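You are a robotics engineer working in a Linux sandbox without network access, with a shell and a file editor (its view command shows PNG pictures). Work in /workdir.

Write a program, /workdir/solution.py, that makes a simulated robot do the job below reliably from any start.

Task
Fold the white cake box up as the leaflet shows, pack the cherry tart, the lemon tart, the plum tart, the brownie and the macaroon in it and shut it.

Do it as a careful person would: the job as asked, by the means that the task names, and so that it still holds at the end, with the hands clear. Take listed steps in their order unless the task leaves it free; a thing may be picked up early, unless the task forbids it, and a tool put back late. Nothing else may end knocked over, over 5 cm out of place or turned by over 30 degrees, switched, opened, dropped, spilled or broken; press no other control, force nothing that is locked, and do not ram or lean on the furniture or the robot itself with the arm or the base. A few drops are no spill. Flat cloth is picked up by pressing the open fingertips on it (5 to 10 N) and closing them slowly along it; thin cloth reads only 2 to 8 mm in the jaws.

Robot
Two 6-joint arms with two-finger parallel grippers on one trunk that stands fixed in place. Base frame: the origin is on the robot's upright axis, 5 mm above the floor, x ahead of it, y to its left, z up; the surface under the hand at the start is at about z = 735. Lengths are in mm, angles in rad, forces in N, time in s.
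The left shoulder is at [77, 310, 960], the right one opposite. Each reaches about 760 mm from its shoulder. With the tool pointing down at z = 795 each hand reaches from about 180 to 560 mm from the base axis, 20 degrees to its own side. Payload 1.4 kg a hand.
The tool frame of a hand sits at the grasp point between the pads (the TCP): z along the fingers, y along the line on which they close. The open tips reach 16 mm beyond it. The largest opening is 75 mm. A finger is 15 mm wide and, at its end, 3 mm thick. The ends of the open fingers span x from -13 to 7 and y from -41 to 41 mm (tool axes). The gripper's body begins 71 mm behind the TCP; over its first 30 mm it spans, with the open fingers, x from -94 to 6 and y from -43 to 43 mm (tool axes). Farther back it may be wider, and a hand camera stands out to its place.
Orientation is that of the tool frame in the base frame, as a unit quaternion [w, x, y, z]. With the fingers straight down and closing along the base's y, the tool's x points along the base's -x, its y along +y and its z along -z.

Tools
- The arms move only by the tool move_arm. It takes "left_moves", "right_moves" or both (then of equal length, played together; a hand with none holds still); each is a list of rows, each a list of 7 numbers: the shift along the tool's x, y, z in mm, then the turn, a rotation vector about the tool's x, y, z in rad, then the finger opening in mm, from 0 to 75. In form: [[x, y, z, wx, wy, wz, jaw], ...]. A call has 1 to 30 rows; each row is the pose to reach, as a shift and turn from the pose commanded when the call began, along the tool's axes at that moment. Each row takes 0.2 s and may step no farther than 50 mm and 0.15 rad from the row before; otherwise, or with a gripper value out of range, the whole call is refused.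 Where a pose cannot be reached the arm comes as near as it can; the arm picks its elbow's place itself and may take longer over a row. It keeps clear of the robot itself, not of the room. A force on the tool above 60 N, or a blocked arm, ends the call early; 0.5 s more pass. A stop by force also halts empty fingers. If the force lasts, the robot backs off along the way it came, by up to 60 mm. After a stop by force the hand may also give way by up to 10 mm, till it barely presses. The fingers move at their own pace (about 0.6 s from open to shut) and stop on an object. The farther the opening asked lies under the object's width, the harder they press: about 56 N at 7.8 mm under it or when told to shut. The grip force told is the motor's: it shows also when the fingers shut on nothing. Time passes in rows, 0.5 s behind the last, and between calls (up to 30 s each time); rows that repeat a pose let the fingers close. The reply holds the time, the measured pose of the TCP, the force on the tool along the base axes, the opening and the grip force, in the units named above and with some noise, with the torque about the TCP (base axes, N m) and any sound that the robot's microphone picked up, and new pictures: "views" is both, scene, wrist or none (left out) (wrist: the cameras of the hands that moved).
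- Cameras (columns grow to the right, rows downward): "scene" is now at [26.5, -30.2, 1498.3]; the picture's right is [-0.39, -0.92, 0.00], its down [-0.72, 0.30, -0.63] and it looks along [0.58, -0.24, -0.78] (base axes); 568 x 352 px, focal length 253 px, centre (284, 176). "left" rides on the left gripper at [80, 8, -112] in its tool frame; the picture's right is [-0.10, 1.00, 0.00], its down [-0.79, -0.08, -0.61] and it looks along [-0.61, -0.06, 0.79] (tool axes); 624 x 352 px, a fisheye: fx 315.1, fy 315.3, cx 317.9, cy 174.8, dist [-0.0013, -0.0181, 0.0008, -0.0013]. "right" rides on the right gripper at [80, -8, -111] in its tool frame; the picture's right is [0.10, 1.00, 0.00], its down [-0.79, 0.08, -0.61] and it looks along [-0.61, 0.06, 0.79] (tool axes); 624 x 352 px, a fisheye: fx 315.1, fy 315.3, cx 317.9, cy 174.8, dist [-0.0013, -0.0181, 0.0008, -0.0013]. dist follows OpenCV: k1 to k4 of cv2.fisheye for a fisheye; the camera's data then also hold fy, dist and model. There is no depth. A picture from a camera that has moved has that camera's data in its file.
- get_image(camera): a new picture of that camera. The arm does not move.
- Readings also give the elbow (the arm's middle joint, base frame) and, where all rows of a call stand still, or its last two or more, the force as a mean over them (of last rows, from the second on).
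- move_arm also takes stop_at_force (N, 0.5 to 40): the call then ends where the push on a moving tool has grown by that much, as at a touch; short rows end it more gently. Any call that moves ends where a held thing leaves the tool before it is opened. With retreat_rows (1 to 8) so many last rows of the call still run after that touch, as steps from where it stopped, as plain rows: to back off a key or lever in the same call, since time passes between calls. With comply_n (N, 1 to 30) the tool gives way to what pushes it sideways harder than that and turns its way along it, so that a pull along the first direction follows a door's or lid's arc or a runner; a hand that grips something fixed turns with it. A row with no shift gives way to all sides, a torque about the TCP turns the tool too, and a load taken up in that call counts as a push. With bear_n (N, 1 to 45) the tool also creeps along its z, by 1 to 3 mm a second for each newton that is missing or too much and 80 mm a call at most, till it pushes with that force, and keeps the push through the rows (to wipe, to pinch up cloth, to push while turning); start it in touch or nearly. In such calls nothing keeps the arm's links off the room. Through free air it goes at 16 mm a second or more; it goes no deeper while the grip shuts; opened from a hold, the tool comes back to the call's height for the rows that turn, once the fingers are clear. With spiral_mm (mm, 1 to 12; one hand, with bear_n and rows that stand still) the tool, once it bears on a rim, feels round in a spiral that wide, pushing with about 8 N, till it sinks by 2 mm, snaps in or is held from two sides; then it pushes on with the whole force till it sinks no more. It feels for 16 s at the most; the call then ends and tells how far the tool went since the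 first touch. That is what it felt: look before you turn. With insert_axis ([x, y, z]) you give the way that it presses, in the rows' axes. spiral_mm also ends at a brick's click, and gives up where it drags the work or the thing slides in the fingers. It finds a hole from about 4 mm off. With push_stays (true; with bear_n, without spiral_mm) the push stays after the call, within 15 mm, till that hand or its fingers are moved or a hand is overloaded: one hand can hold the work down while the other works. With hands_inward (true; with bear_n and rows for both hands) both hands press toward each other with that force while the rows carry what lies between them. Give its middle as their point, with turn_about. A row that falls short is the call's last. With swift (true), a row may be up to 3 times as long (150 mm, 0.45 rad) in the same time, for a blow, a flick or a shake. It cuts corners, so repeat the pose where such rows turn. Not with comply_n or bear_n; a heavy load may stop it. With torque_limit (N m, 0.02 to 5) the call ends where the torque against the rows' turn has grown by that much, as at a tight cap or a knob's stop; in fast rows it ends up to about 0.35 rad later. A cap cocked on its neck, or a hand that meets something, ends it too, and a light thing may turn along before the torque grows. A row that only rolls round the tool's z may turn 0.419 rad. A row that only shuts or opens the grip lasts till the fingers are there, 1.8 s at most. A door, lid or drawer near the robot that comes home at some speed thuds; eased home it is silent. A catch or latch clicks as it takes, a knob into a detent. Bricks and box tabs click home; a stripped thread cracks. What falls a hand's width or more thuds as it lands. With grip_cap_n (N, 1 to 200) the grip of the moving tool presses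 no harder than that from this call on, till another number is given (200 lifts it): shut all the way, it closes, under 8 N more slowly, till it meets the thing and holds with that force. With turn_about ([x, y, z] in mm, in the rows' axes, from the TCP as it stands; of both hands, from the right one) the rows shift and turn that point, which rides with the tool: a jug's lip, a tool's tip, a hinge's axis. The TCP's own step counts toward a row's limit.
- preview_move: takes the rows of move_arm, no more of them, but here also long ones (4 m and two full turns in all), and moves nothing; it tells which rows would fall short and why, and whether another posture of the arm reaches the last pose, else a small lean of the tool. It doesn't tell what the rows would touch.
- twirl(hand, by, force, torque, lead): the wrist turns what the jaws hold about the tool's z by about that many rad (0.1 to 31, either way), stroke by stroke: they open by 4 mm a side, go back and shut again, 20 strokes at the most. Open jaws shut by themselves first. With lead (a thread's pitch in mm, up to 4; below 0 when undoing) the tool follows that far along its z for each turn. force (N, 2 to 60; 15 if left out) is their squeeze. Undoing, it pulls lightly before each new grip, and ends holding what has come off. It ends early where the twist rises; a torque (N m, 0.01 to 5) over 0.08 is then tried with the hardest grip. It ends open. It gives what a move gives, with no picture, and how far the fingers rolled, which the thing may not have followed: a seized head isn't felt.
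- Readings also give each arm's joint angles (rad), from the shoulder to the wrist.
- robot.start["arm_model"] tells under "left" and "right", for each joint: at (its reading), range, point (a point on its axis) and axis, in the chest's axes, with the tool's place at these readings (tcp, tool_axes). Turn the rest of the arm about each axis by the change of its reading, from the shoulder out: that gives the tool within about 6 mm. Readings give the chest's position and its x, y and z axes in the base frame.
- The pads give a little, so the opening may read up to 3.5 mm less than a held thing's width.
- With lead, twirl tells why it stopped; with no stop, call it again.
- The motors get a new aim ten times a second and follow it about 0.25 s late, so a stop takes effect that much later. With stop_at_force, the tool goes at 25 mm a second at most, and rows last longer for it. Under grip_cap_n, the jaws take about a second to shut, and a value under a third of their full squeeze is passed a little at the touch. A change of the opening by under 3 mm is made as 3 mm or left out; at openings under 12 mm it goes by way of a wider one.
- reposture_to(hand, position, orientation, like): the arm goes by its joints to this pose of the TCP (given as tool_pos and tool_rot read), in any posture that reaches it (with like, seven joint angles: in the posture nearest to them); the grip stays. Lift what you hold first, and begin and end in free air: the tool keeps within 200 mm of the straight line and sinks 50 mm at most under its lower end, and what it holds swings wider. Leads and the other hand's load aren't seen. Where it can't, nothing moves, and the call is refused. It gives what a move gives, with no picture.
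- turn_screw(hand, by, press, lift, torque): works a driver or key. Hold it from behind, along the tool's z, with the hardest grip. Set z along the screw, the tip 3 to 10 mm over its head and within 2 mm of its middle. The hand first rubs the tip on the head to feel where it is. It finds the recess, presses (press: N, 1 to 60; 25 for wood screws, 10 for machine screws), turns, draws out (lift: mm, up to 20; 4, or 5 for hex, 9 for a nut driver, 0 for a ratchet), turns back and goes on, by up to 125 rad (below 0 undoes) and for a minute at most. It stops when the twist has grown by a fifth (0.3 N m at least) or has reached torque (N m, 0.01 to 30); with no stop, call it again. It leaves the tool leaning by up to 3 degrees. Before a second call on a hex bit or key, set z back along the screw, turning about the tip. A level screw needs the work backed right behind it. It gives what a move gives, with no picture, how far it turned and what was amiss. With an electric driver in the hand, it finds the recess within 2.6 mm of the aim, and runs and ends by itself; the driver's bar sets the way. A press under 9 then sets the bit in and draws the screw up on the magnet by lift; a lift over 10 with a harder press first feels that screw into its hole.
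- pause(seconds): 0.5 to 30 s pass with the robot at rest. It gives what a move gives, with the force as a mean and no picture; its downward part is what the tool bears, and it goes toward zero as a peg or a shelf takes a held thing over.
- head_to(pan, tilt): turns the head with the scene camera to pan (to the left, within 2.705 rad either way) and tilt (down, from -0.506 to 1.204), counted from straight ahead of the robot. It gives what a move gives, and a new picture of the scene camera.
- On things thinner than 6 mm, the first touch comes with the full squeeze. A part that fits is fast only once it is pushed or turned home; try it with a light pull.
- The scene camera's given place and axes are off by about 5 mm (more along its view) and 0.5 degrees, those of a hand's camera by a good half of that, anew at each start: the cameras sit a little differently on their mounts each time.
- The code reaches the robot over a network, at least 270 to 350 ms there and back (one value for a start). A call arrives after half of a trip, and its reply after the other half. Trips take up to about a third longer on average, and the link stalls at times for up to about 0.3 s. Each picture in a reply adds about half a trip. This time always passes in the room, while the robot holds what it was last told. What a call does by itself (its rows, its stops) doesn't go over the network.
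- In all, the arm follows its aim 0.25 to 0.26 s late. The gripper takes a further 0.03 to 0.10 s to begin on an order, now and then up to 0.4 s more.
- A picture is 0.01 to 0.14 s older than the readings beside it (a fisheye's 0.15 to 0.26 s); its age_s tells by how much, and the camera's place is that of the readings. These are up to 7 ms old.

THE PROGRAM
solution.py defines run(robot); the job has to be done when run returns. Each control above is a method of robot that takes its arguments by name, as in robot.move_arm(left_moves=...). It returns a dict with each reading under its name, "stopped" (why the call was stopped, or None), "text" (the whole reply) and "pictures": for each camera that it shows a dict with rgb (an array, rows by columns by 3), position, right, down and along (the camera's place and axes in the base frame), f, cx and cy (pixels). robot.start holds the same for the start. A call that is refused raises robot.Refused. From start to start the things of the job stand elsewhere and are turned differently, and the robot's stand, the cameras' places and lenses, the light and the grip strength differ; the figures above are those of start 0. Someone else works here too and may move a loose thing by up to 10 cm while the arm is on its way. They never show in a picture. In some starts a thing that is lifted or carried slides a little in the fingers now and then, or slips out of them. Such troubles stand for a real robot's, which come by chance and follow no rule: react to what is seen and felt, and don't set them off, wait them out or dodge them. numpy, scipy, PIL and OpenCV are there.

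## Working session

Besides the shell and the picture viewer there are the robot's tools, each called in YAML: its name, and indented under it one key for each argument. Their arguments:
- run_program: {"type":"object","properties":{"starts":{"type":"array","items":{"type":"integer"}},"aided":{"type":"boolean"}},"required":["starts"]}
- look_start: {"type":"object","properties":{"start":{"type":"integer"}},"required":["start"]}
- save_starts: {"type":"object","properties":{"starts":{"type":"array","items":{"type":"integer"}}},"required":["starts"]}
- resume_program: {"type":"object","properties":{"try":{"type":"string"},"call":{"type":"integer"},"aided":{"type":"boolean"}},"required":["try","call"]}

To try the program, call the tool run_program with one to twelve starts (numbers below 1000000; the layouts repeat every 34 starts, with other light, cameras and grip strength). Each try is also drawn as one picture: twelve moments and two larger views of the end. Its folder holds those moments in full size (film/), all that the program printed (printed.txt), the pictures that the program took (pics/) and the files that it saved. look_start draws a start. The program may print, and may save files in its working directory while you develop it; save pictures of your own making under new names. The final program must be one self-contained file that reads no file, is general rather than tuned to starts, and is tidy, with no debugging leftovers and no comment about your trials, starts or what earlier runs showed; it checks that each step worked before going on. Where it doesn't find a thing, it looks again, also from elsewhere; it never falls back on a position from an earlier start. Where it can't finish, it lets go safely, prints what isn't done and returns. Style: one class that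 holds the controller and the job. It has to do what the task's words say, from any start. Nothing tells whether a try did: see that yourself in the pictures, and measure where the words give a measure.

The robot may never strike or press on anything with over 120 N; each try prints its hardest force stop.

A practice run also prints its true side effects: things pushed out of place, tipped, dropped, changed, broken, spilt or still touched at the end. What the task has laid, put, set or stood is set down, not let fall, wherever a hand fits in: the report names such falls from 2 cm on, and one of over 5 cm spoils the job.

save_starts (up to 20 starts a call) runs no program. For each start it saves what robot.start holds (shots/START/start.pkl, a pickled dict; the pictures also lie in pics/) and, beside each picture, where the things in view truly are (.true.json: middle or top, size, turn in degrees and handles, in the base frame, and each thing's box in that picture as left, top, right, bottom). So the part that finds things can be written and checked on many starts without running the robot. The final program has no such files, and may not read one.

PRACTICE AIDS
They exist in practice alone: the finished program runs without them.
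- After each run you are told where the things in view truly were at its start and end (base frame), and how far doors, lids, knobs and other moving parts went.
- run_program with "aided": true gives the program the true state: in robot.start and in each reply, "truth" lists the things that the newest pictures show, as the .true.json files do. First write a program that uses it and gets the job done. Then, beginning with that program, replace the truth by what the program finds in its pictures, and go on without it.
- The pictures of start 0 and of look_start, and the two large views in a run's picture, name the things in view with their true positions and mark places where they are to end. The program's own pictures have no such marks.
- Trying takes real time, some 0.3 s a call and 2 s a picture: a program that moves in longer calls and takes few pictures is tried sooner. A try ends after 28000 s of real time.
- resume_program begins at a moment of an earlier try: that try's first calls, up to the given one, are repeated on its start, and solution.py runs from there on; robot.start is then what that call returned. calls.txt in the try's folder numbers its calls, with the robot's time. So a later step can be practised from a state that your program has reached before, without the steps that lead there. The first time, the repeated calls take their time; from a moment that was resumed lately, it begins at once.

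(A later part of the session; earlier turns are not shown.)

```bash
cd /workdir && cat dev/p2_see.py dev/p3_fold.py dev/dbg.py dev/exp.py dev/mk.sh dev/fake.py
```

```text
    # ------------------------------------------------------------------ the box's model

    def box(self, x=None):
        return nudged(np.eye(4), np.r_[(self.x if x is None else x)[:5], 0]) @ pose(
            rotation(UP * (self.x if x is None else x)[5]))

    def angle(self, name):
        return self.x[CREASE[name]]

    def panel_poses(self, x=None):
        """Each panel's pose in the box frame."""
        x = self.x if x is None else x
        poses = {'floor': np.eye(4)}
        for name in NAMES[1:]:
            parent, point, away, _ = PANELS[name]
            point = np.array([*point, CARD / 2])
            R = rotation(np.array([away[1], -away[0], 0]) * np.radians(x[CREASE[name]]))
            poses[name] = poses[parent] @ pose(R, point - R @ point)
        return poses

    @staticmethod
    def carried(name):
        """Indices of a panel and of all that hang on it."""
        return [NAMES.index(name)] + [i for other in NAMES if PANELS[other][0] == name
                                      for i in CakeBoxPacker.carried(other)]

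    @staticmethod
    def rim_points():
        """Points along the blank's cut edges: panel index, u, v and the outward normal."""
        rows = []
        for index, name in enumerate(NAMES):
            for outline in SLOTS if name == 'floor' else [PANELS[name][3]]:
                outline = np.array(outline, float)
                for a, b in zip(outline, np.roll(outline, -1, 0)):
                    count = int(np.linalg.norm(b - a) / 4 + .1)
                    if count:
                        normal = unit([b[1] - a[1], a[0] - b[0]])
                        points = a + np.outer((np.arange(count) + .5) / count, b - a)
                        joined = np.any([inside(PANELS[other][3], points + .5 * normal)
                                         for other in NAMES if other != name], 0)
                        rows += [(index, *point, *normal) for point in points[~joined]]
        return np.array(rows)

    def visible_rims(self, eye, x):
        """The rim points that an eye sees, all in the box frame: panel index, point, normal, tangent."""
        poses = np.array(list(self.panel_poses(x).values()))
        index = self.rims[:, 0].astype(int)
        eyes = np.array([apply(inverse(M), eye) for M in poses])
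        flat = np.c_[self.rims[:, 1:3], np.where(eyes[index, 2] > CARD / 2, CARD, 0.)]
        points = np.einsum('nij,nj->ni', poses[index, :3, :3], flat) + poses[index, :3, 3]
        normals = np.einsum('nij,nj->ni', poses[index, :3, :2], self.rims[:, 3:5])
        seen = np.abs(eyes[index, 2] - CARD / 2) > .08 * np.linalg.norm(points - eye, axis=1)
        for i, name in enumerate(NAMES):
            local = apply(inverse(poses[i]), points)
            t = (eyes[i, 2] - CARD / 2) / (eyes[i, 2] - local[:, 2] + 1e-9)
            behind = np.flatnonzero((t > 0) & (t < .99) & (index != i) & seen)
            hits = eyes[i] + t[behind, None] * (local[behind] - eyes[i])
            seen[behind[inside(PANELS[name][3], hits)]] = False
        return index[seen], points[seen], normals[seen], np.cross(poses[index, :3, 2], normals)[seen]

    # ------------------------------------------------------------------ seeing

    def camera(self, name, picture, x=None):
        """A camera's true pose."""
        x = self.x if x is None else x
        axes = np.transpose([picture['right'], picture['down'], picture['along']])
        told = pose(Rotation.from_matrix(axes).as_matrix(), picture['position'])
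        if name == 'scene':
            return nudged(told, x[SLACK[name]])
        return self.tool(name, x) @ pose(p=self.mount[name]) @ inverse(self.read_tool(name)) @ told

    @staticmethod
    def hand_parts(jaw):
        """Convex parts of a hand, in its tool frame."""
        return [(FINGER + [0, jaw / 2, 0]) * [1, s, 1] for s in (1, -1)] + BODY

    def hidden(self, name, picture):
        """The pixels that the robot itself covers."""
        mask = np.zeros(picture['rgb'].shape[:2], np.uint8)
        to_camera = inverse(self.camera(name, picture))
        for hand in HANDS:
            parts = self.hand_parts(self.reading[hand + '_gripper_width'])
            parts = [apply(self.tool(hand), part) for part in (parts[:3] if hand == name else parts)]
            if hand != name:
                points = self.forward(hand, self.joints(hand))[2]
                ball = corners((-36, -36, -36), (36, 36, 36))
                parts += [np.vstack([a + ball, b + ball]) for a, b in zip(points[:-1], points[1:])]
            for part in parts:
                part = apply(to_camera, part)
                share = np.linspace(0, 1, 4)[:, None, None, None]
                part = (part[:, None] * share + part[None] * (1 - share)).reshape(-1, 3)
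                part = part[part[:, 2] > 20]
                if len(part) > 2:
                    pixels = np.clip(project(picture, part), -3000, 3000).astype(np.int32)
                    cv2.fillConvexPoly(mask, cv2.convexHull(pixels), 1)
        grow = 5 if name == 'scene' else 11
        return cv2.dilate(mask, np.ones((grow, grow), np.uint8)).astype(np.float32)

    @staticmethod
    def whiteness(picture):
        rgb = picture['rgb'].astype(np.float32)
        return np.log(cv2.GaussianBlur((rgb.min(2) + rgb.mean(2)) / 2, (0, 0), .7) + 60)

    def view_of_rims(self, name, picture, mask, x):
        """The rim points in a picture: panel index, base-frame point, pixel, outward pixel normal, weight."""
        camera, box = self.camera(name, picture, x), self.box(x)
        index, points, normals, tangents = self.visible_rims(apply(inverse(box), camera[:3, 3]), x)
        to_camera = inverse(camera) @ box
        local = apply(to_camera, points)
        pixels = project(picture, local)
        along = project(picture, apply(to_camera, points + tangents)) - pixels
        across = unit(np.c_[along[:, 1], -along[:, 0]])
        across *= np.sign(((project(picture, apply(to_camera, points + normals)) - pixels) * across).sum(1))[:, None]
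        keep = np.all((pixels > 3) & (pixels < np.array(mask.shape[::-1]) - 4), 1) & (unit(local)[:, 2] > .5)
        keep[keep] = mask[pixels[keep, 1].astype(int), pixels[keep, 0].astype(int)] == 0
        weight = np.minimum(1, np.linalg.norm(along, axis=1) * 4 / 3)
        return index[keep], apply(box, points[keep]), pixels[keep], across[keep], weight[keep]

    @staticmethod
    def edges_near(white, mask, pixels, across, reach):
        """For each pixel the way to the nearest good drop from card to background, and its strength."""
        steps = np.arange(-reach - 2, reach + 3.)
        line = pixels[:, None] + steps[None, :, None] * across[:, None]
        aside = 1.5 * np.c_[-across[:, 1], across[:, 0]][:, None]
        profile = (sample(white, line) + sample(white, line + aside) + sample(white, line - aside)) / 3
        drop = (profile[:, :-2] - profile[:, 2:]) * (sample(mask, line)[:, 1:-1] == 0)
        peak = (drop[:, 1:-1] >= drop[:, :-2]) & (drop[:, 1:-1] > drop[:, 2:])
        merit = peak * np.minimum(drop[:, 1:-1], .2) * (1 - .5 * (steps[2:-2] / reach) ** 2)
        best, row = merit.argmax(1), np.arange(len(pixels))
        a, b, c = drop[row, best], drop[row, best + 1], drop[row, best + 2]
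        way = steps[2:-2][best] + np.clip(.5 * (a - c) / (a - 2 * b + c - 1e-9), -.5, .5)
        return way, np.clip((b - .04) / .08, 0, 1) * (merit.max(1) > 0)

    def edge_jacobian(self, name, picture, x, index, points, pixels, across):
        """How far each rim pixel moves along its normal for each part of the state."""
        camera, box = self.camera(name, picture, x), self.box(x)
        to_camera = inverse(camera)
        slope = np.stack([((project(picture, apply(to_camera, points + .1 * e)) - pixels) * across).sum(1) * 10
                          for e in np.eye(3)], 1)
        J = np.zeros((len(points), len(x)))
        J[:, BOX] = np.c_[slope, np.cross(points - box[:3, 3], slope)]
        centre = camera[:3, 3] if name == 'scene' else self.tool(name, x)[:3, 3]
        J[:, SLACK[name]] = -np.c_[slope, np.cross(points - centre, slope)]
        if name != 'scene':
            J[:, OFFSETS[name]] = J[:, SLACK[name]] @ self.forward(name, self.joints(name))[1]
        for crease, M in list(self.panel_poses(x).items())[1:]:
            _, point, away, _ = PANELS[crease]
            axis, point = (box @ M)[:3, :3] @ [away[1], -away[0], 0], apply(box @ M, [*point, CARD / 2])
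            swing = (np.cross(axis, points - point) * slope).sum(1) * np.pi / 180
            J[:, CREASE[crease]] = swing * np.isin(index, self.carried(crease))
        return J

    def fit(self, views, x, reaches):
        """Fits the state to the card's edges in the views, starting from x.

        Returns the state, its covariance, and for each panel the weight of its rim that was found and in view.
        """
        prior = np.linalg.inv(self.P)
        tally = np.zeros((2, len(NAMES)))
        for reach in reaches:
            parts = []
            for name, picture, white, mask in views:
                index, points, pixels, across, weight = self.view_of_rims(name, picture, mask, x)
                if len(index):
                    near = max(2, reach // 3) if name == 'scene' else reach
                    way, strength = self.edges_near(white, mask, pixels, across, near)
                    J = self.edge_jacobian(name, picture, x, index, points, pixels, across)
                    parts.append((J, way, strength, weight, index, np.full(len(way), near)))
            if not parts:
                return self.x, self.P, tally
            J, way, strength, weight, index, near = (np.concatenate(part) for part in zip(*parts))
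            step = np.zeros(len(x))
            for share in (1, 1 / 2, 1 / 3, 1 / 4, 1 / 4):
                w = strength * weight / (1 + ((way - J @ step) / (share * near + .3)) ** 2) ** 2 / np.maximum(2, near / 2) ** 2
                information = J.T @ (J * w[:, None]) + prior
                step = np.linalg.solve(information, J.T @ (w * way) - prior @ (x - self.x))
            x = x + step
        found = (strength > .2) & (np.abs(way - J @ step) < 1.5)
        tally = np.array([np.bincount(index, weight * found, len(NAMES)), np.bincount(index, weight, len(NAMES))])
        return x, np.linalg.inv(information), tally

    def views(self, pictures):
        return [(name, picture, self.whiteness(picture), self.hidden(name, picture))
                for name, picture in pictures.items()]

    def loosen(self, shift=0., turn=0., **creases):
        """Tells the filter that the box may have slid, or that creases are near new angles: name=(angle, spread)."""
        self.P[[0, 1, 5], [0, 1, 5]] += np.array([shift, shift, np.radians(turn)]) ** 2
        for name, (angle, spread) in creases.items():
            i = CREASE[name]
            self.P[i] = self.P[:, i] = 0
            self.x[i], self.P[i, i] = angle, spread ** 2

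    @staticmethod
    def apex_near(picture, pixel):
        """The end of the dark finger that points up towards this pixel, and its contrast."""
        left, top = np.round(pixel).astype(int) - 18
        grey = cv2.resize(picture['rgb'][top:top + 42, left:left + 37].astype(np.float32).mean(2), None,
                          fx=4, fy=4, interpolation=cv2.INTER_CUBIC)
        dark, light = np.percentile(grey[-12:], 8), np.percentile(grey[:72], 20)
        count, labels = cv2.connectedComponents((grey < (dark + light) / 2).astype(np.uint8))
        rows, columns = np.nonzero(labels == np.bincount(labels[-1], labels[-1] > 0, count).argmax())
        end = [columns[rows <= rows.min() + 8].mean() + .5, rows.min()]
        return np.array([left, top]) + np.array(end) / 4 - .5, (light - dark) * (rows.min() > 0)

    def find_fingertips(self, hand, picture):
        """Learns where the camera sits against the fingertips, from a picture of them over the white card."""
        self.mount[hand] = np.zeros(3)
        to_camera = inverse(self.camera(hand, picture)) @ self.tool(hand)
        tips = np.array([[6.5, s * (self.reading[hand + '_gripper_width'] / 2 + 1.25), 16] for s in (1, -1)])
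        pixels = project(picture, apply(to_camera, tips))
        seen, contrast = zip(*(self.apex_near(picture, pixel) for pixel in pixels))
        J = np.stack([(project(picture, apply(to_camera, tips - e)) - pixels).ravel() for e in np.eye(3)], 1)
        off = (seen - pixels).ravel()
        mount = np.linalg.solve(J.T @ J + .04 * np.eye(3), J.T @ off)
        good = min(contrast) > 50 and np.abs(J @ mount - off).max() < 1.5 and np.abs(mount).max() < 7
        self.mount[hand] = mount * good
        return good

    # ------------------------------------------------------------------ raising a flap that lies on the table

    def crease(self, name, along=0.):
        """A frame on the underside of a panel's crease: x along it, y away from the parent, z up from the parent."""
        parent, point, away, _ = PANELS[name]
        R = np.array([[away[1], -away[0], 0], [*away, 0], UP]).T
        return self.box() @ self.panel_poses()[parent] @ pose(R, [*point, 0]) @ pose(p=[along, 0, 0])

    @staticmethod
    def astride(frame, flip, inset, tilt, jaw, height=0., press=0.):
        """The inner fingertip on the card inside a crease, the outer one beyond it and raised by the tilt."""
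        R = about([1, 0, 0], tilt)
        foot = np.array([0, -inset - 2.5, CARD + height])
        M = frame @ pose(R, foot) @ pose(np.diag([-flip, flip, -1.]), [0, jaw / 2 + 2.5, 0]) @ pose(p=-TIP)
        force = -press * frame[:3, 2]
        return Way(M, jaw, np.r_[force, np.cross(apply(frame, foot) - M[:3, 3], force)])

    @staticmethod
    def stroke(length, inset, start, target, most):
        """Tilts, jaw openings and flap angles by which the hand rolls a flap up without sliding on its edge."""
        def edge(angle, tilt):
            corner = about([1, 0, 0], angle) @ [0, length, -CARD / 2] + [0, inset + 2.5, -CARD / 2]
            return (about([1, 0, 0], -tilt) @ corner)[1:] - [2.5, 0]

        first = -np.degrees(np.arctan2(CARD, length + inset + 6)) if start < 10 else 0.
        angles = np.arange(start, max(start + 1, target + .1), .5)
        path = []
        for tilt in np.linspace(first, most, 9):
            places = np.array([edge(angle, tilt) for angle in angles])
            ahead = (places[:, 1] > edge(start, first)[1] + .01) | (angles > 88 + tilt)
            k = max(0, ahead.argmax() - 1) if ahead.any() else -1
            path.append((tilt, places[k, 0], angles[k]))
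        return path

    def pinch(self, name, length, flip, along, target, most=25., inset=None, press=32., squeeze=13.):
        """The waypoints of one stroke: approach, press, squeeze and roll, release."""
        frame, inset = self.crease(name, along), inset or min(30., 69 - length)
        path = self.stroke(length, inset, max(0., self.angle(name)), target, most)
        first, wide = path[0][0], min(75., path[0][1] + 5)

        def at(*arguments, **options):
            return self.astride(frame, flip, inset, *arguments, **options)

        roll = [at(tilt, jaw, press=press)._replace(jaw=jaw - (.5 if angle > target - 1 and angle > 70 else 9))
                for tilt, jaw, angle in path]
        return dict(above=at(first, wide, 14 + length * np.sin(np.radians(min(90, self.angle(name))))),
                    down=[at(first, wide, 4), at(first, wide, -1)._replace(speed=30), at(first, wide, press=press)],
                    roll=roll, back=[at(most * .6, (path[-1][1] + wide) / 2, press=press / 2), at(max(0, first), wide, press=8),
                                     at(max(0, first), wide, 3)], angle=path[-1][2], squeeze=squeeze)

import pickle, time
from PIL import Image
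np.set_printoptions(precision=1,suppress=True,linewidth=220)
TN={'right front ear':'fearR','left front ear':'fearL','right back ear':'bearR','left back ear':'bearL','right side':'sideR','left side':'sideL','front wall':'front','wall top':'top','inner wall':'inner','back wall':'back','lid':'lid','lid flap':'flap','right lid wing':'wingR','left lid wing':'wingL'}
class Dev(CakeBoxPacker):
    def __init__(s,robot):
        s.log=[]; s.truth={}; s.tt={}; s.n=0; s.ncall=0; s.tag=''
        super().__init__(robot); s.resumed=False
        if 'STATE' in globals():
            import base64,zlib; st=pickle.loads(zlib.decompress(base64.b64decode(STATE))); s.__dict__.update(st); s.goal={h:Way(*g) for h,g in s.goal.items()}; s.resumed=True; s.reading.update(robot.start if not FAKE(s) else {})
        s.note(robot.start if not(s.resumed and FAKE(s)) else {}); s.log.append(('start',robot.start,None))
    def state(s):
        import copy; d={k:copy.deepcopy(v) for k,v in s.__dict__.items() if k not in('robot','log','rims','skin','hulls','goal','reading','resumed')}
        d['goal']={h:tuple(g) for h,g in s.goal.items()}; d['reading']={k:v for k,v in s.reading.items() if k not in('pictures','truth','text')}; return d
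    def note(s,r):
        for t in r.get('truth',[]):
            n=t['name'].replace('white cake box ',''); n=TN.get(n,n); s.truth[n]=t; s.tt[n]=s.ncall
    def call(s,name,**a):
        pre=s.state(); r=super().call(name,**a); s.ncall+=1; s.note(r)
        s.log.append((name,r,dict(pre=pre,n=s.ncall,x=s.x.copy(),P=s.P.astype(np.float32) if r.get('pictures') else None,tag=s.tag,args=a,mount=dict(s.mount))))
        for l in r['text'].split('\n'):
            if ('sound' in l or 'reach' in l or 'heard' in l or 'click' in l) : print('  !!',s.ncall,l[:150])
        if r['stopped']: print('  !! stopped',s.ncall,r['stopped'])
        return r
    def tangles(s,fresh=True):
        return ' '.join(f"{n}={s.truth[n]['now']:.0f}" for n in NAMES[1:] if n in s.truth and (s.tt[n]==s.ncall or not fresh) and abs(s.truth[n]['now'])>=.5)
    def tbox(s):
        b=s.truth.get('white cake box'); return f"box{[int(v) for v in b['centre']]} y{b['yaw']:.0f} t{b['tilt']}"
    def truth_init(s):
        b=s.truth['white cake box']; s.x[:3]=np.array(b['centre'])-[0,0,1.5]; s.x[5]=np.radians(b['yaw'])
        s.P[[0,1,2,5],[0,1,2,5]]=np.array([.5,.5,.5,.005])**2
    def truth_angles(s,sd=1):
        s.loosen(**{n:(s.truth[n]['now'],sd) for n in NAMES[1:] if n in s.truth})
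    def overlay(s,name,pic,x=None,k=2):
        x=s.x if x is None else x; mask=s.hidden(name,pic)
        im=cv2.resize(pic['rgb'],None,fx=k,fy=k,interpolation=cv2.INTER_CUBIC)
        cs,_=cv2.findContours(cv2.resize(mask.astype(np.uint8),None,fx=k,fy=k),cv2.RETR_LIST,cv2.CHAIN_APPROX_NONE); cv2.drawContours(im,cs,-1,(0,0,255),1)
        idx,P,uv,n,w=s.view_of_rims(name,pic,mask,x)
        if len(idx):
            way,st=s.edges_near(s.whiteness(pic),mask,uv,n,3)
            for p,g in zip(uv,(st>.2)&(abs(way)<1.5)): cv2.circle(im,tuple(int(v) for v in (p+.5)*k),1,(0,255,0) if g else (255,0,0),-1)
        return im
    def save(s):
        s.log.append(('end',{},dict(pre=s.state(),n=s.ncall+1))); pickle.dump(s.log,open('log.pkl','wb'))
    def inbox(s,h,tip=(0.5,0,16)):
        return apply(inverse(s.box())@s.tool(h),tip)
    def say(s,tag,h,tip=(0.5,0,16)):
        g=apply(inverse(s.box())@s.goal[h].pose,tip)
        print(f"{s.ncall:3d} {tag}: goal",g,'is',s.inbox(h,tip),'F',s.box()[:3,:3].T@s.reading[h+'_ft_force'],s.tangles(),s.tbox() if s.tt.get('white cake box')==s.ncall else '')
    def see(s,r,reaches=(24,16,10,6,4,3),only=None):
        v=s.views({k:p for k,p in r['pictures'].items() if only is None or k in only})
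        s.x,s.P,t=s.fit(v,s.x.copy(),reaches); (t[0].sum()<.85*t[1].sum() or not getattr(s,'quiet',0)) and print('   fit',t.sum(1),'box',s.x[:3],round(np.degrees(s.x[5]),1))
    def at(s,p,xdir,lean=(0,0),tip=(0.5,0,16)):
        """box-frame tip position; xdir: tool x heading (deg, box frame); lean: (u,v) degrees that the hand leans toward"""
        R=about(UP,xdir)@np.diag([1.,-1,-1]); R=rotation(np.radians([-lean[1],lean[0],0]))@R
        return s.box()@pose(R,np.array(p,float)-R@tip)
def run(robot):
    s=Dev(robot)
    try: exp(s)
    except Exception as e:
        import traceback; traceback.print_exc(file=__import__('sys').stdout)
    s.save()
PARK={h:pose(np.diag([-1.,1,-1]),[250,480*k,1000]) for h,k in (('left',1),('right',-1))}
def calib(s,h):
    for k,(d,rolls) in enumerate(((205,(0,40,-40,80,-80)),(260,(70,-70,40,-40)))):
        r=s.travel(h,s.vantage(h,s.box()[:3,3],d,rolls),75,hold=2,views='wrist')
        if r['pictures'] and not k: print('tips',s.find_fingertips(h,r['pictures'][h]),s.mount[h])
        s.see(r)
def tell(s,tag,h,name,r=None):
    x=s.x; note=''
    if r and r['pictures']:
        keep=s.x.copy(),s.P.copy(); s.truth_angles(.5); i=np.arange(36)[SLACK[h]]; s.P[i,i]+=np.array([10,10,10,.05,.05,.05])**2
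        x=s.x
        for _ in range(2): x,_,t=s.fit(s.views({h:r['pictures'][h]}),x,(30,20,12,6,4,3))
        s.x,s.P=keep; note=f'[{t[0].sum()/t[1].sum():.2f}]'
    w=s.reading[h+'_gripper_width']; C=s.box(x)@inverse(s.box())@s.crease(name); M=inverse(C)@s.tool(h,x)
    a,b=sorted([apply(M,(0.5,k*w/2,16)) for k in(1,-1)],key=lambda p:p[1])
    F=np.array(s.reading[h+'_ft_force']); note+=' Mx %.2f'%(C[:3,0]@(np.array(s.reading[h+'_moment'])+np.cross(s.tool(h,x)[:3,3]-apply(C,a-[0,2.5,0]),F)/1000))
    print(f"{s.ncall:3d} {tag}{note}: in",a[1:],'out',b[1:],f"tilt {np.degrees(np.arctan2(*(b-a)[:0:-1])):.1f} pitch {np.degrees(M[0,2]):.1f} w {w:.1f} g {s.reading[h+'_grasp_force']:.1f} F",C[:3,:3].T@s.reading[h+'_ft_force'],s.tangles(),s.tbox() if tag=='up' else '')
def FAKE(s): return type(s.robot).__name__=='Fake'
def rise(s,h,name,L,f,along,target,inset=28,cap=12,press=26,most=25,wait=0,speed=40):
    a0=max(0,s.angle(name)); C=s.crease(name,along); path=s.stroke(L,inset,a0,target,most); wide=min(75,path[0][1]+5)
    at=lambda *a,**k: s.astride(C,f,inset,*a,**k); high=16+L*np.sin(np.radians(min(a0,90)))
    if np.linalg.norm(gap(s.goal[h].pose,at(0,wide,high).pose)*[1,1,1,100,100,100])>40:
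        r=s.travel(h,at(0,wide,high+10).pose,wide,hold=2,views='wrist',grip=200); s.see(r); C=s.crease(name,along)
    t=-5.5 if a0<8 else 0
    s.move(**{h:[at(t/2,wide,high),at(t/2,wide,5),at(t*.8,wide,-1)._replace(speed=30),at(t,wide,press=press)]},speed=80,hold=1)
    roll=[at(t,j,press=press)._replace(jaw=0 if a0<8 else j-(.5 if a>target-1 and a>70 else 9)) for t,j,a in path]
    r=s.move(**{h:[at(t,path[0][1],press=press)._replace(jaw=roll[0].jaw)]*5+roll[1:]},speed=speed,hold=1,grip=cap,views='wrist'); tell(s,f'roll to {path[-1][2]:.0f}',h,name,r)
    if wait: s.call('pause',seconds=wait)
    w=s.reading[h+'_gripper_width']; wide=min(75,max(w+22,wide)); high=16+L
    r=s.move(**{h:[at(most*.5,(w+wide)/2,press=press/2),at(0,wide,press=8),at(0,wide,3),at(0,wide,high)]},speed=80,hold=2,grip=200,views='wrist')
    s.truth_angles()
    if FAKE(s): s.loosen(**{name:(path[-1][2]*.6,1)}); s.truth.setdefault(name,{})['now']=s.angle(name); s.tt[name]=0
    s.loosen(4,2); s.see(r); print('    ->',s.tangles(),s.tbox())
def panel(s,name,**ang):
    x=s.x.copy()
    for k,v in ang.items(): x[CREASE[k]]=v
    return s.box()@s.panel_poses(x)[name]
def axes(s,heading,lean=(0,0)): return s.at((0,0,0),heading,lean)[:3,:3]
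def against(R,point,normal,depth=14,force=0.):
    P=np.array([[x,y,-d] for d in (0,depth) for x in (-6-.97*d,6) for y in (-2.5-.2*d,2.5+.2*d)])@R.T
    tip=point-normal*(P@normal).min(); M=pose(R,tip-R@TIP); F=-force*normal
    return Way(M,0.,np.r_[F,np.cross(point-M[:3,3],F)])
def hold(s,h,uv,heading,lean,press=25):
    R=axes(s,heading,lean); p=apply(s.box(),[*uv,3]); w=lambda z,f=0: against(R,p+UP*z,UP,0,f)
    r=s.travel(h,w(60).pose,0,hold=2,views='wrist'); s.see(r); p=apply(s.box(),[*uv,3])
    s.move(**{h:[w(6),w(-1)._replace(speed=30),w(0,press)]},speed=100,hold=1)
    return lambda: s.move(**{h:[w(0,4),w(4),w(70)]},speed=120)
def ear(s,h,name,heading,lean,top=118):
    R=axes(s,heading,lean); su=1 if name[-1]=='R' else -1; sv=-1 if name[0]=='f' else 1
    def w(a,f=0,out=0):
        M=panel(s,name,**{name:a}); return against(R,apply(M,[su*(96.5+25),sv*(83.2+32),-out]),-M[:3,2],14,f)
    r=s.travel(h,pose(p=[0,0,35])@w(0,0,8).pose,0,hold=2,views='wrist'); s.see(r)
    r=s.move(**{h:[w(0,0,8)]+[w(a,1+a/60) for a in np.linspace(0,top,9)]},speed=60,hold=5,views='wrist'); print(name,'at',s.tangles(),s.tbox(),s.box()[:3,:3].T@s.reading[h+'_ft_force'])
    back=w(62,0,3)
    r=s.move(**{h:[w(90),back,Way(pose(p=[0,0,45])@back.pose)]},speed=100,hold=2,views='wrist'); s.truth_angles(); s.loosen(2,1); s.see(r); print('   ->',s.tangles(),s.tbox())
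def exp(s):
    s.truth_init(); Dev.quiet=True
    s.travel('left',PARK['left'])
    calib(s,'right')
    for name,f,al,most in (('sideR',1,40,25),('sideL',-1,30,32)):
        for k in range(5):
            a=s.angle(name); rise(s,'right',name,41,f,al,88+most,most=most if a>24 else 25,press=24,wait=4*(a>24))
            if s.angle(name)>55: break
    s.travel('right',PARK['right']); calib(s,'left'); s.travel('left',PARK['left'])
    up=hold(s,'right',(0,35),0,(10,20))
    ear(s,'left','fearR',-70,(0,-10)); ear(s,'left','fearL',-70,(5,-15))
    s.travel('left',PARK['left']); up(); s.travel('right',PARK['right'])
    up=hold(s,'left',(0,-40),-10,(10,-20))
    ear(s,'right','bearR',50,(0,10)); ear(s,'right','bearL',50,(10,10))
    s.travel('right',PARK['right']); up()
    s.move(left=[s.goal['left']],views='both'); print(s.tangles())
#!/bin/bash
# mk.sh [expfile] [run folder, call number to resume after]
cd /workdir; cat dev/p[0-9]*_*.py dev/dbg.py > dev/lib.py; cat dev/lib.py ${1:-dev/exp.py} > solution.py
if [ -n "$2" ]; then python3 - "$2" "$3" >> solution.py <<'P'
import sys,pickle,base64,zlib
L=pickle.load(open(sys.argv[1]+'/log.pkl','rb')); e=[e for _,_,e in L if e and e['n']==int(sys.argv[2])+1][0]
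print('STATE=%r'%base64.b64encode(zlib.compress(pickle.dumps(e['pre']))))
P
fi
python3 -c "import solution"
"""kinematic stand-in for the robot, to catch slips in the code before a real try"""
import sys,pickle,copy; sys.path.insert(0,'/workdir'); sys.path.insert(0,'/workdir/dev')
import numpy as np, json, os
import solution as S
class Fake:
    class Refused(Exception): pass
    fake=True
    def __init__(s,n):
        s.start=pickle.load(open(f'/workdir/shots/{n}/start.pkl','rb'))
        s.start['truth']=[t for c in('scene','left','right') for t in json.load(open(f'/workdir/shots/{n}/pics/000_{c}.true.json'))['things']]
        s.r={k:v for k,v in s.start.items() if k!='pictures'}; s.k=S.CakeBoxPacker(s); s.T={h:s.k.forward(h,s.k.aim[h])[0] for h in S.HANDS}; s.a=dict(s.k.aim); s.r['t']=0.
        if hasattr(S,'STATE'):
            import base64,zlib; st=pickle.loads(zlib.decompress(base64.b64decode(S.STATE))); s.r=dict(st['reading'],text='',stopped=None); s.T={h:s.k.forward(h,st['aim'][h])[0] for h in S.HANDS}; s.a=dict(st['aim'])
    def rep(s): return {**s.r,'pictures':{}}
    def move_arm(s,views=None,**kw):
        for h in S.HANDS:
            rows=kw.get(h+'_moves')
            if not rows: continue
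            assert len(rows)<=30; prev=np.eye(4); n=len(rows)
            for r in rows:
                M=S.pose(S.rotation(r[3:6]),r[:3]); g=S.gap(prev,M); prev=M
                assert np.linalg.norm(g[:3])<=50 and np.linalg.norm(g[3:])<=.15,g
                assert 0<=r[6]<=75
                S.SPAN+=[[-.06],[.06]]; q=s.k.solve(h,s.T[h]@M); S.SPAN-=[[-.06],[.06]]
                assert q is not None; s.a[h]=np.clip(s.a[h],q-S.JOINT_LAG,q+S.JOINT_LAG)
            s.T[h]=s.T[h]@M; s.r[h+'_joint angles']=np.insert(s.a[h],2,0).tolist(); s.r[h+'_tool_pos']=s.k.forward(h,s.a[h])[0][:3,3].tolist(); s.r[h+'_gripper_width']=r[6]
        s.r['t']+=n*.2+.9
        return s.rep()
    def __getattr__(s,n): return lambda **k: s.rep()
if __name__=='__main__':
    os.chdir('/tmp')
    for a in sys.argv[1:]:
        f=Fake(int(a)); S.run(f); print('== start',a,'time',round(f.r['t']))
```

```bash
cd /workdir && cat >> dev/dbg.py <<'E'
def choose(s,h,name,L,alongs,most=32,inset=28,press=24):
    pts=s.obstacles(False); best=[]
    for f in (1,-1):
        for al in alongs:
            C=s.crease(name,al); at=lambda *a,**k: s.astride(C,f,inset,*a,**k)
            best.append((s.room(h,[at(0,75,60),at(-5.5,75,press=press),at(25,55,press=press),at(most,30,press=press)],pts),f,al))
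    best.sort(key=lambda b:-min(b[0],25)+abs(b[2])/20); print(name,'choice',best[:2]); return best[0][1:]
E
cat > dev/exp.py <<'E'
def exp(s):
    s.truth_init(); Dev.quiet=True
    s.travel('left',PARK['left'])
    calib(s,'right')
    for name,most in (('sideR',25),('sideL',32)):
        f,al=choose(s,'right',name,41,(-50,-25,0,25,50),most)
        for k in range(5):
            a=s.angle(name); rise(s,'right',name,41,f,al,88+most,most=most if a>24 else 25,press=24,wait=4*(a>24))
            if s.angle(name)>55: break
    s.travel('right',PARK['right']); calib(s,'left'); s.travel('left',PARK['left'])
    up=hold(s,'right',(0,35),0,(10,20))
    ear(s,'left','fearR',-70,(0,-10)); ear(s,'left','fearL',-70,(5,-15))
    s.travel('left',PARK['left']); up(); s.travel('right',PARK['right'])
    up=hold(s,'left',(0,-40),-10,(10,-20))
    ear(s,'right','bearR',50,(0,10)); ear(s,'right','bearL',50,(10,10))
    s.travel('right',PARK['right']); up()
    s.move(left=[s.goal['left']],views='both'); print(s.tangles())
E
dev/mk.sh && python3 dev/fake.py 28 20 31 17 5 2>&1 | grep -v "roll to\|->\|fit" | cut -c1-200
```

```text
sideR choice [(np.float64(8.23715764732546), -1, -50), (np.float64(2.384574746872943), -1, -25)]
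sideL choice [(-1000.0, 1, 0), (-1000.0, -1, 0)]
Traceback (most recent call last):
  File "/workdir/solution.py", line 749, in run
    try: exp(s)
         ~~~^^^
  File "/workdir/solution.py", line 822, in exp
    a=s.angle(name); rise(s,'right',name,41,f,al,88+most,most=most if a>24 else 25,press=24,wait=4*(a>24))
                     ~~~~^^^^^^^^^^^^^^^^^^^^^^^^^^^^^^^^^^^^^^^^^^^^^^^^^^^^^^^^^^^^^^^^^^^^^^^^^^^^^^^^^
  File "/workdir/solution.py", line 777, in rise
    s.move(**{h:[at(t/2,wide,high),at(t/2,wide,5),at(t*.8,wide,-1)._replace(speed=30),at(t,wide,press=press)]},speed=80,hold=1)
    ~~~~~~^^^^^^^^^^^^^^^^^^^^^^^^^^^^^^^^^^^^^^^^^^^^^^^^^^^^^^^^^^^^^^^^^^^^^^^^^^^^^^^^^^^^^^^^^^^^^^^^^^^^^^^^^^^^^^^^^^^^^
  File "/workdir/solution.py", line 285, in move
    aims = {hand: np.vstack([self.aim[hand], self.aims(hand, own)]) for hand, own in rows.items()}
                                             ~~~~~~~~~^^^^^^^^^^^
  File "/workdir/solution.py", line 273, in aims
    raise Trouble(f'the {hand} arm cannot reach a pose')
solution.Trouble: the right arm cannot reach a pose
== start 28 time 52
sideR choice [(np.float64(5.122324284348338), 1, 0), (np.float64(5.985498374630254), 1, -25)]
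sideL choice [(np.float64(56.217037547741576), 1, 50), (np.float64(15.73176483268544), 1, 25)]
fearR at sideR=67 box[417, -49, 747] y-174 t0 [ 1.1 -1.   0.5]
fearL at sideR=67 box[417, -49, 747] y-174 t0 [ 1.1 -1.   0.5]
bearR at sideR=67 box[417, -49, 747] y-174 t0 [ 0.2  0.1 -0.4]
bearL at sideR=67 box[417, -49, 747] y-174 t0 [ 0.2  0.1 -0.4]
sideR=67
== start 20 time 190
sideR choice [(np.float64(1.5508306427236391), -1, -50), (np.float64(-3.5348015647737725), -1, -25)]
sideL choice [(-1000.0, 1, 0), (-1000.0, -1, 0)]
Traceback (most recent call last):
  File "/workdir/solution.py", line 749, in run
    try: exp(s)
         ~~~^^^
  File "/workdir/solution.py", line 822, in exp
    a=s.angle(name); rise(s,'right',name,41,f,al,88+most,most=most if a>24 else 25,press=24,wait=4*(a>24))
                     ~~~~^^^^^^^^^^^^^^^^^^^^^^^^^^^^^^^^^^^^^^^^^^^^^^^^^^^^^^^^^^^^^^^^^^^^^^^^^^^^^^^^^
  File "/workdir/solution.py", line 775, in rise
    r=s.travel(h,at(0,wide,high+10).pose,wide,hold=2,views='wrist',grip=200); s.see(r); C=s.crease(name,along)
  File "/workdir/solution.py", line 402, in travel
    return self.move(**{hand: self.route(hand, target, jaw)}, **options)
                              ~~~~~~~~~~^^^^^^^^^^^^^^^^^^^
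  File "/workdir/solution.py", line 389, in route
    for q in np.linspace(a, b, int(np.abs(b - a).max() / .1) + 2)[1:]]
                                          ~~^~~
TypeError: unsupported operand type(s) for -: 'NoneType' and 'float'
== start 31 time 47
sideR choice [(np.float64(-3.042835866012126), 1, 0), (np.float64(-2.368932754287755), 1, 25)]
sideL choice [(np.float64(60.0), 1, 0), (np.float64(60.0), -1, 0)]
fearR at sideR=67 sideL=72 box[407, -139, 737] y-177 t0 [-0.7  0.2 -0.1]
Traceback (most recent call last):
  File "/workdir/solution.py", line 749, in run
    try: exp(s)
         ~~~^^^
  File "/workdir/solution.py", line 826, in exp
    ear(s,'left','fearR',-70,(0,-10)); ear(s,'left','fearL',-70,(5,-15))
                                       ~~~^^^^^^^^^^^^^^^^^^^^^^^^^^^^^^
  File "/workdir/solution.py", line 804, in ear
    r=s.travel(h,pose(p=[0,0,35])@w(0,0,8).pose,0,hold=2,views='wrist'); s.see(r)
  File "/workdir/solution.py", line 402, in travel
    return self.move(**{hand: self.route(hand, target, jaw)}, **options)
                              ~~~~~~~~~~^^^^^^^^^^^^^^^^^^^
  File "/workdir/solution.py", line 389, in route
    for q in np.linspace(a, b, int(np.abs(b - a).max() / .1) + 2)[1:]]
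                                          ~~^~~
TypeError: unsupported operand type(s) for -: 'NoneType' and 'float'
== start 17 time 128
sideR choice [(np.float64(28.975714387622816), -1, -50), (np.float64(19.466969242461687), -1, -25)]
sideL choice [(np.float64(60.0), 1, 0), (np.float64(60.0), -1, 0)]
fearR at sideR=67 sideL=72 box[427, -176, 751] y-161 t0 [ 0.7 -0.2  0. ]
Traceback (most recent call last):
  File "/workdir/solution.py", line 749, in run
    try: exp(s)
         ~~~^^^
  File "/workdir/solution.py", line 826, in exp
    ear(s,'left','fearR',-70,(0,-10)); ear(s,'left','fearL',-70,(5,-15))
                                       ~~~^^^^^^^^^^^^^^^^^^^^^^^^^^^^^^
  File "/workdir/solution.py", line 804, in ear
    r=s.travel(h,pose(p=[0,0,35])@w(0,0,8).pose,0,hold=2,views='wrist'); s.see(r)
  File "/workdir/solution.py", line 402, in travel
    return self.move(**{hand: self.route(hand, target, jaw)}, **options)
                              ~~~~~~~~~~^^^^^^^^^^^^^^^^^^^
  File "/workdir/solution.py", line 389, in route
    for q in np.linspace(a, b, int(np.abs(b - a).max() / .1) + 2)[1:]]
                                          ~~^~~
TypeError: unsupported operand type(s) for -: 'NoneType' and 'float'
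== start 5 time 132
```

run_program:
  starts: [20]
  aided: true

```text
start 20: the program ran to its end; ended at 43 s after 13 calls; force stops 0; side effects: none; picture: runs/023_start20/film.png
truly, at the start (base frame, mm): white cake box middle [417.0, -49.0, 747.0], turned -174.0 degrees; cherry tart middle [408.0, 350.0, 768.0], turned 107.0 degrees; white cake box inside top [418.0, -50.0, 749.0], turned -174.0 degrees; lemon tart middle [430.0, 273.0, 768.0], turned 144.0 degrees; plum tart middle [453.0, 196.0, 768.0], turned -179.0 degrees; brownie middle [346.0, 294.0, 770.0], turned 115.0 degrees; macaroon middle [372.0, 208.0, 770.0], turned 107.0 degrees; white cake box right front ear middle [290.0, 47.0, 747.0], turned to 0.0 degrees (shut 90.0, open 0.0); white cake box right side middle [301.0, -61.0, 747.0], turned to 0.0 degrees (shut 90.0, open 0.0); white cake box front wall middle [406.0, 58.0, 747.0], turned to -0.0 degrees (shut 90.0, open 0.0); white cake box wall top middle [404.0, 82.0, 747.0], turned to -0.0 degrees (shut 90.0, open 0.0); white cake box right back ear middle [312.0, -167.0, 747.0], turned to 0.0 degrees (shut 90.0, open 0.0); cooling board middle [395.0, 262.0, 752.0], turned -163.0 degrees; white cake box inner wall middle [401.0, 105.0, 747.0], turned to 0.0 degrees (shut 90.0, open 0.0); white cake box back wall middle [429.0, -155.0, 747.0], turned to -0.0 degrees (shut 90.0, open 0.0); white cake box left front ear middle [522.0, 72.0, 747.0], turned to 0.0 degrees (shut 90.0, open 0.0)
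truly, at the end (base frame, mm): white cake box middle [402.0, -47.0, 747.0], turned -173.0 degrees; cherry tart middle [408.0, 350.0, 768.0], turned 107.0 degrees; white cake box inside top [402.0, -49.0, 749.0], turned -173.0 degrees; lemon tart middle [430.0, 273.0, 768.0], turned 144.0 degrees; plum tart middle [453.0, 196.0, 768.0], turned -179.0 degrees; brownie middle [346.0, 294.0, 770.0], turned 115.0 degrees; macaroon middle [372.0, 208.0, 770.0], turned 107.0 degrees; white cake box right side middle [285.0, -61.0, 747.0], turned to 0.0 degrees (shut 90.0, open 0.0); white cake box right back ear middle [299.0, -167.0, 747.0], turned to 0.0 degrees (shut 90.0, open 0.0); white cake box right front ear middle [272.0, 47.0, 747.0], turned to 0.0 degrees (shut 90.0, open 0.0); white cake box back wall middle [415.0, -154.0, 747.0], turned to 0.0 degrees (shut 90.0, open 0.0); white cake box front wall middle [389.0, 59.0, 747.0], turned to 0.0 degrees (shut 90.0, open 0.0); white cake box wall top middle [386.0, 83.0, 747.0], turned to -0.0 degrees (shut 90.0, open 0.0); white cake box inner wall middle [383.0, 106.0, 747.0], turned to -0.0 degrees (shut 90.0, open 0.0); white cake box right lid wing middle [321.0, -271.0, 747.0], turned to 0.0 degrees (shut 90.0, open 0.0); white cake box left side middle [518.0, -33.0, 747.0], turned to 0.0 degrees (shut 90.0, open 0.0)
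truly, parts that move: white cake box right front ear turns from 90 (shut) to 0 (open) degrees: 0 at the start, 0 to 0 on the way, 0 at the end; white cake box right side turns from 90 (shut) to 0 (open) degrees: 0 at the start, 0 to 0.1 on the way, 0 at the end; white cake box front wall turns from 90 (shut) to 0 (open) degrees: -0 at the start, -0 to -0 on the way, 0 at the end; white cake box wall top turns from 90 (shut) to 0 (open) degrees: -0 at the start, -0 to -0 on the way, -0 at the end; white cake box right back ear turns from 90 (shut) to 0 (open) degrees: 0 at the start, 0 to 0 on the way, 0 at the end; white cake box inner wall turns from 90 (shut) to 0 (open) degrees: 0 at the start, 0 to 0 on the way, -0 at the end; white cake box back wall turns from 90 (shut) to 0 (open) degrees: -0 at the start, -0 to 0.1 on the way, 0 at the end; white cake box left front ear turns from 90 (shut) to 0 (open) degrees: 0 at the start, 0 to 0 on the way, 0 at the end
tips True [ 3.3 -1.1  0. ]
sideR choice [(np.float64(0.8299510899983602), 1, 0), (np.float64(1.5160823570913635), 1, -25)]
  6 roll to 47[0.99] Mx 0.01: in [-21.1   7.7] out [-18.7   8.7] tilt 24.2 pitch 1.0 w 2.6 g 0.0 F [-1.3 -0.9 21.8]  
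    ->  box[410, -48, 747] y-173 t0
 10 roll to 47[1.00] Mx 0.03: in [-22.2   7.3] out [-11.4  12.2] tilt 24.5 pitch 0.7 w 11.9 g 0.1 F [-2.6  0.7 22.6]  
    ->  box[402, -47, 747] y-173 t0
  !! 13 right hand out of reach, approached as far as the arm can: row 7 (row 7: the arm would meet the robot's body; short by 10.0 mm and 0.035 rad)
Traceback (most recent call last):
  File "solution.py", line 749, in run
    try: exp(s)
         ~~~^^^
  File "solution.py", line 822, in exp
    a=s.angle(name); rise(s,'right',name,41,f,al,88+most,most=most if a>24 else 25,press=24,wait=4*(a>24))
                     ~~~~^^^^^^^^^^^^^^^^^^^^^^^^^^^^^^^^^^^^^^^^^^^^^^^^^^^^^^^^^^^^^^^^^^^^^^^^^^^^^^^^^
  File "solution.py", line 777, in rise
    s.move(**{h:[at(t/2,wide,high),at(t/2,wide,5),at(t*.8,wide,-1)._replace(speed=30),at(t,wide,press=press)]},speed=80,hold=1)
    ~~~~~~^^^^^^^^^^^^^^^^^^^^^^^^^^^^^^^^^^^^^^^^^^^^^^^^^^^^^^^^^^^^^^^^^^^^^^^^^^^^^^^^^^^^^^^^^^^^^^^^^^^^^^^^^^^^^^^^^^^^^
  File "solution.py", line 308, in move
    raise Trouble(f"a move ended early ({reply['stopped'] or 'out of reach'})")
<run_path>.Trouble: a move ended early (out of reach)
```

```bash
cd /workdir && cat runs/023_start20/calls.txt | cut -c1-200; cat > /tmp/a.py <<'E'
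import sys,pickle; sys.path.insert(0,'/workdir'); import numpy as np, solution as S
L=pickle.load(open(sys.argv[1]+'/log.pkl','rb'))
for name,r,e in L[1:-1]:
    h='right'
    print(e['n'],name,r['t'],np.array(r[h+'_tool_pos']),np.round(r[h+'_joint angles'],2).tolist(),'F',r[h+'_ft_force'],'M',r[h+'_moment'],r[h+'_gripper_width'])
print(np.round(np.degrees(L[-2][2]['x'][18:24]),1), L[-2][2]['x'][24:30])
E
python3 /tmp/a.py runs/023_start20; ls runs/023_start20 runs/023_start20/film
```

```text
1 3.0 s move_arm
2 6.4 s move_arm
3 10.6 s move_arm
4 13.8 s move_arm
5 16.4 s move_arm
6 21.6 s move_arm
7 24.9 s move_arm
8 27.2 s move_arm
9 29.8 s move_arm
10 34.8 s move_arm
11 38.0 s move_arm
12 40.3 s move_arm
13 42.7 s move_arm
1 move_arm 3.0 [272.9   0.4 960.7] [0.86, 0.48, 0.0, 1.3, 1.35, 1.57, 0.86] F [-0.7, -0.1, 0.0] M [0.02, 0.01, 0.01] 74.9
2 move_arm 6.4 [413.7 -51.3 820.1] [0.61, 0.92, 0.0, 1.12, 1.09, 1.57, 0.0] F [-0.6, 0.1, 0.5] M [0.0, -0.01, 0.0] 74.9
3 move_arm 10.6 [421.3 -67.5 869.3] [0.68, 0.71, 0.0, 1.31, 1.1, 1.59, -1.18] F [-1.5, -0.6, -1.2] M [-0.02, -0.04, 0.01] 74.9
4 move_arm 13.8 [311.  -50.8 788.4] [0.88, 0.61, 0.0, 1.83, 0.67, 1.59, -0.81] F [4.1, 3.7, -0.6] M [-0.04, 0.04, 0.03] 74.9
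5 move_arm 16.4 [301.4 -45.6 763.8] [0.91, 0.61, 0.0, 1.94, 0.49, 1.6, -0.78] F [9.0, 3.9, 27.2] M [-0.39, 0.97, -0.06] 73.9
6 move_arm 21.6 [335.6 -41.8 760.8] [0.75, 1.0, 0.0, 1.27, 1.15, 1.34, -1.01] F [1.0, -1.2, 21.8] M [-0.19, 0.04, -0.09] 2.6
7 move_arm 24.9 [309.3 -47.9 822.7] [0.89, 0.54, 0.0, 1.78, 0.78, 1.59, -0.8] F [-1.6, -1.5, 0.0] M [0.04, -0.02, -0.02] 73.6
8 move_arm 27.2 [303.1 -48.1 792.6] [0.9, 0.58, 0.0, 1.86, 0.66, 1.59, -0.8] F [0.5, 0.1, 0.1] M [-0.02, 0.02, -0.01] 73.6
9 move_arm 29.8 [292.7 -47.5 762.4] [0.93, 0.6, 0.0, 1.97, 0.48, 1.59, -0.78] F [7.1, 1.6, 28.3] M [-0.34, 0.9, -0.06] 72.6
10 move_arm 34.8 [325.3 -43.6 762.6] [0.76, 0.98, 0.0, 1.31, 1.14, 1.34, -1.0] F [-0.4, -2.7, 22.6] M [0.07, 0.02, -0.09] 11.9
11 move_arm 38.0 [300.5 -46.9 822.3] [0.91, 0.52, 0.0, 1.82, 0.77, 1.59, -0.79] F [0.6, 1.8, -1.3] M [0.01, 0.01, -0.04] 73.9
12 move_arm 40.3 [295.9 -46.8 792.9] [0.92, 0.56, 0.0, 1.88, 0.65, 1.6, -0.78] F [0.2, 1.9, 0.0] M [-0.03, 0.03, -0.04] 73.9
13 move_arm 42.7 [285.3 -46.6 764.8] [0.95, 0.58, 0.0, 2.0, 0.46, 1.61, -0.75] F [5.4, 1.1, 26.4] M [-0.31, 0.74, -0.07] 72.9
[-1.8  1.  -0.9  2.4 -1.4 -0.4] [ 1.1 -0.5 -0.3 -0.   0.  -0. ]
runs/023_start20:
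calls.txt
film
film.png
log.pkl
pics
printed.txt
solution.py

runs/023_start20/film:
00_0s.png
01_6s.png
02_6s.png
03_14s.png
04_22s.png
05_22s.png
06_27s.png
07_27s.png
08_35s.png
09_40s.png
10_40s.png
11_43s.png
```

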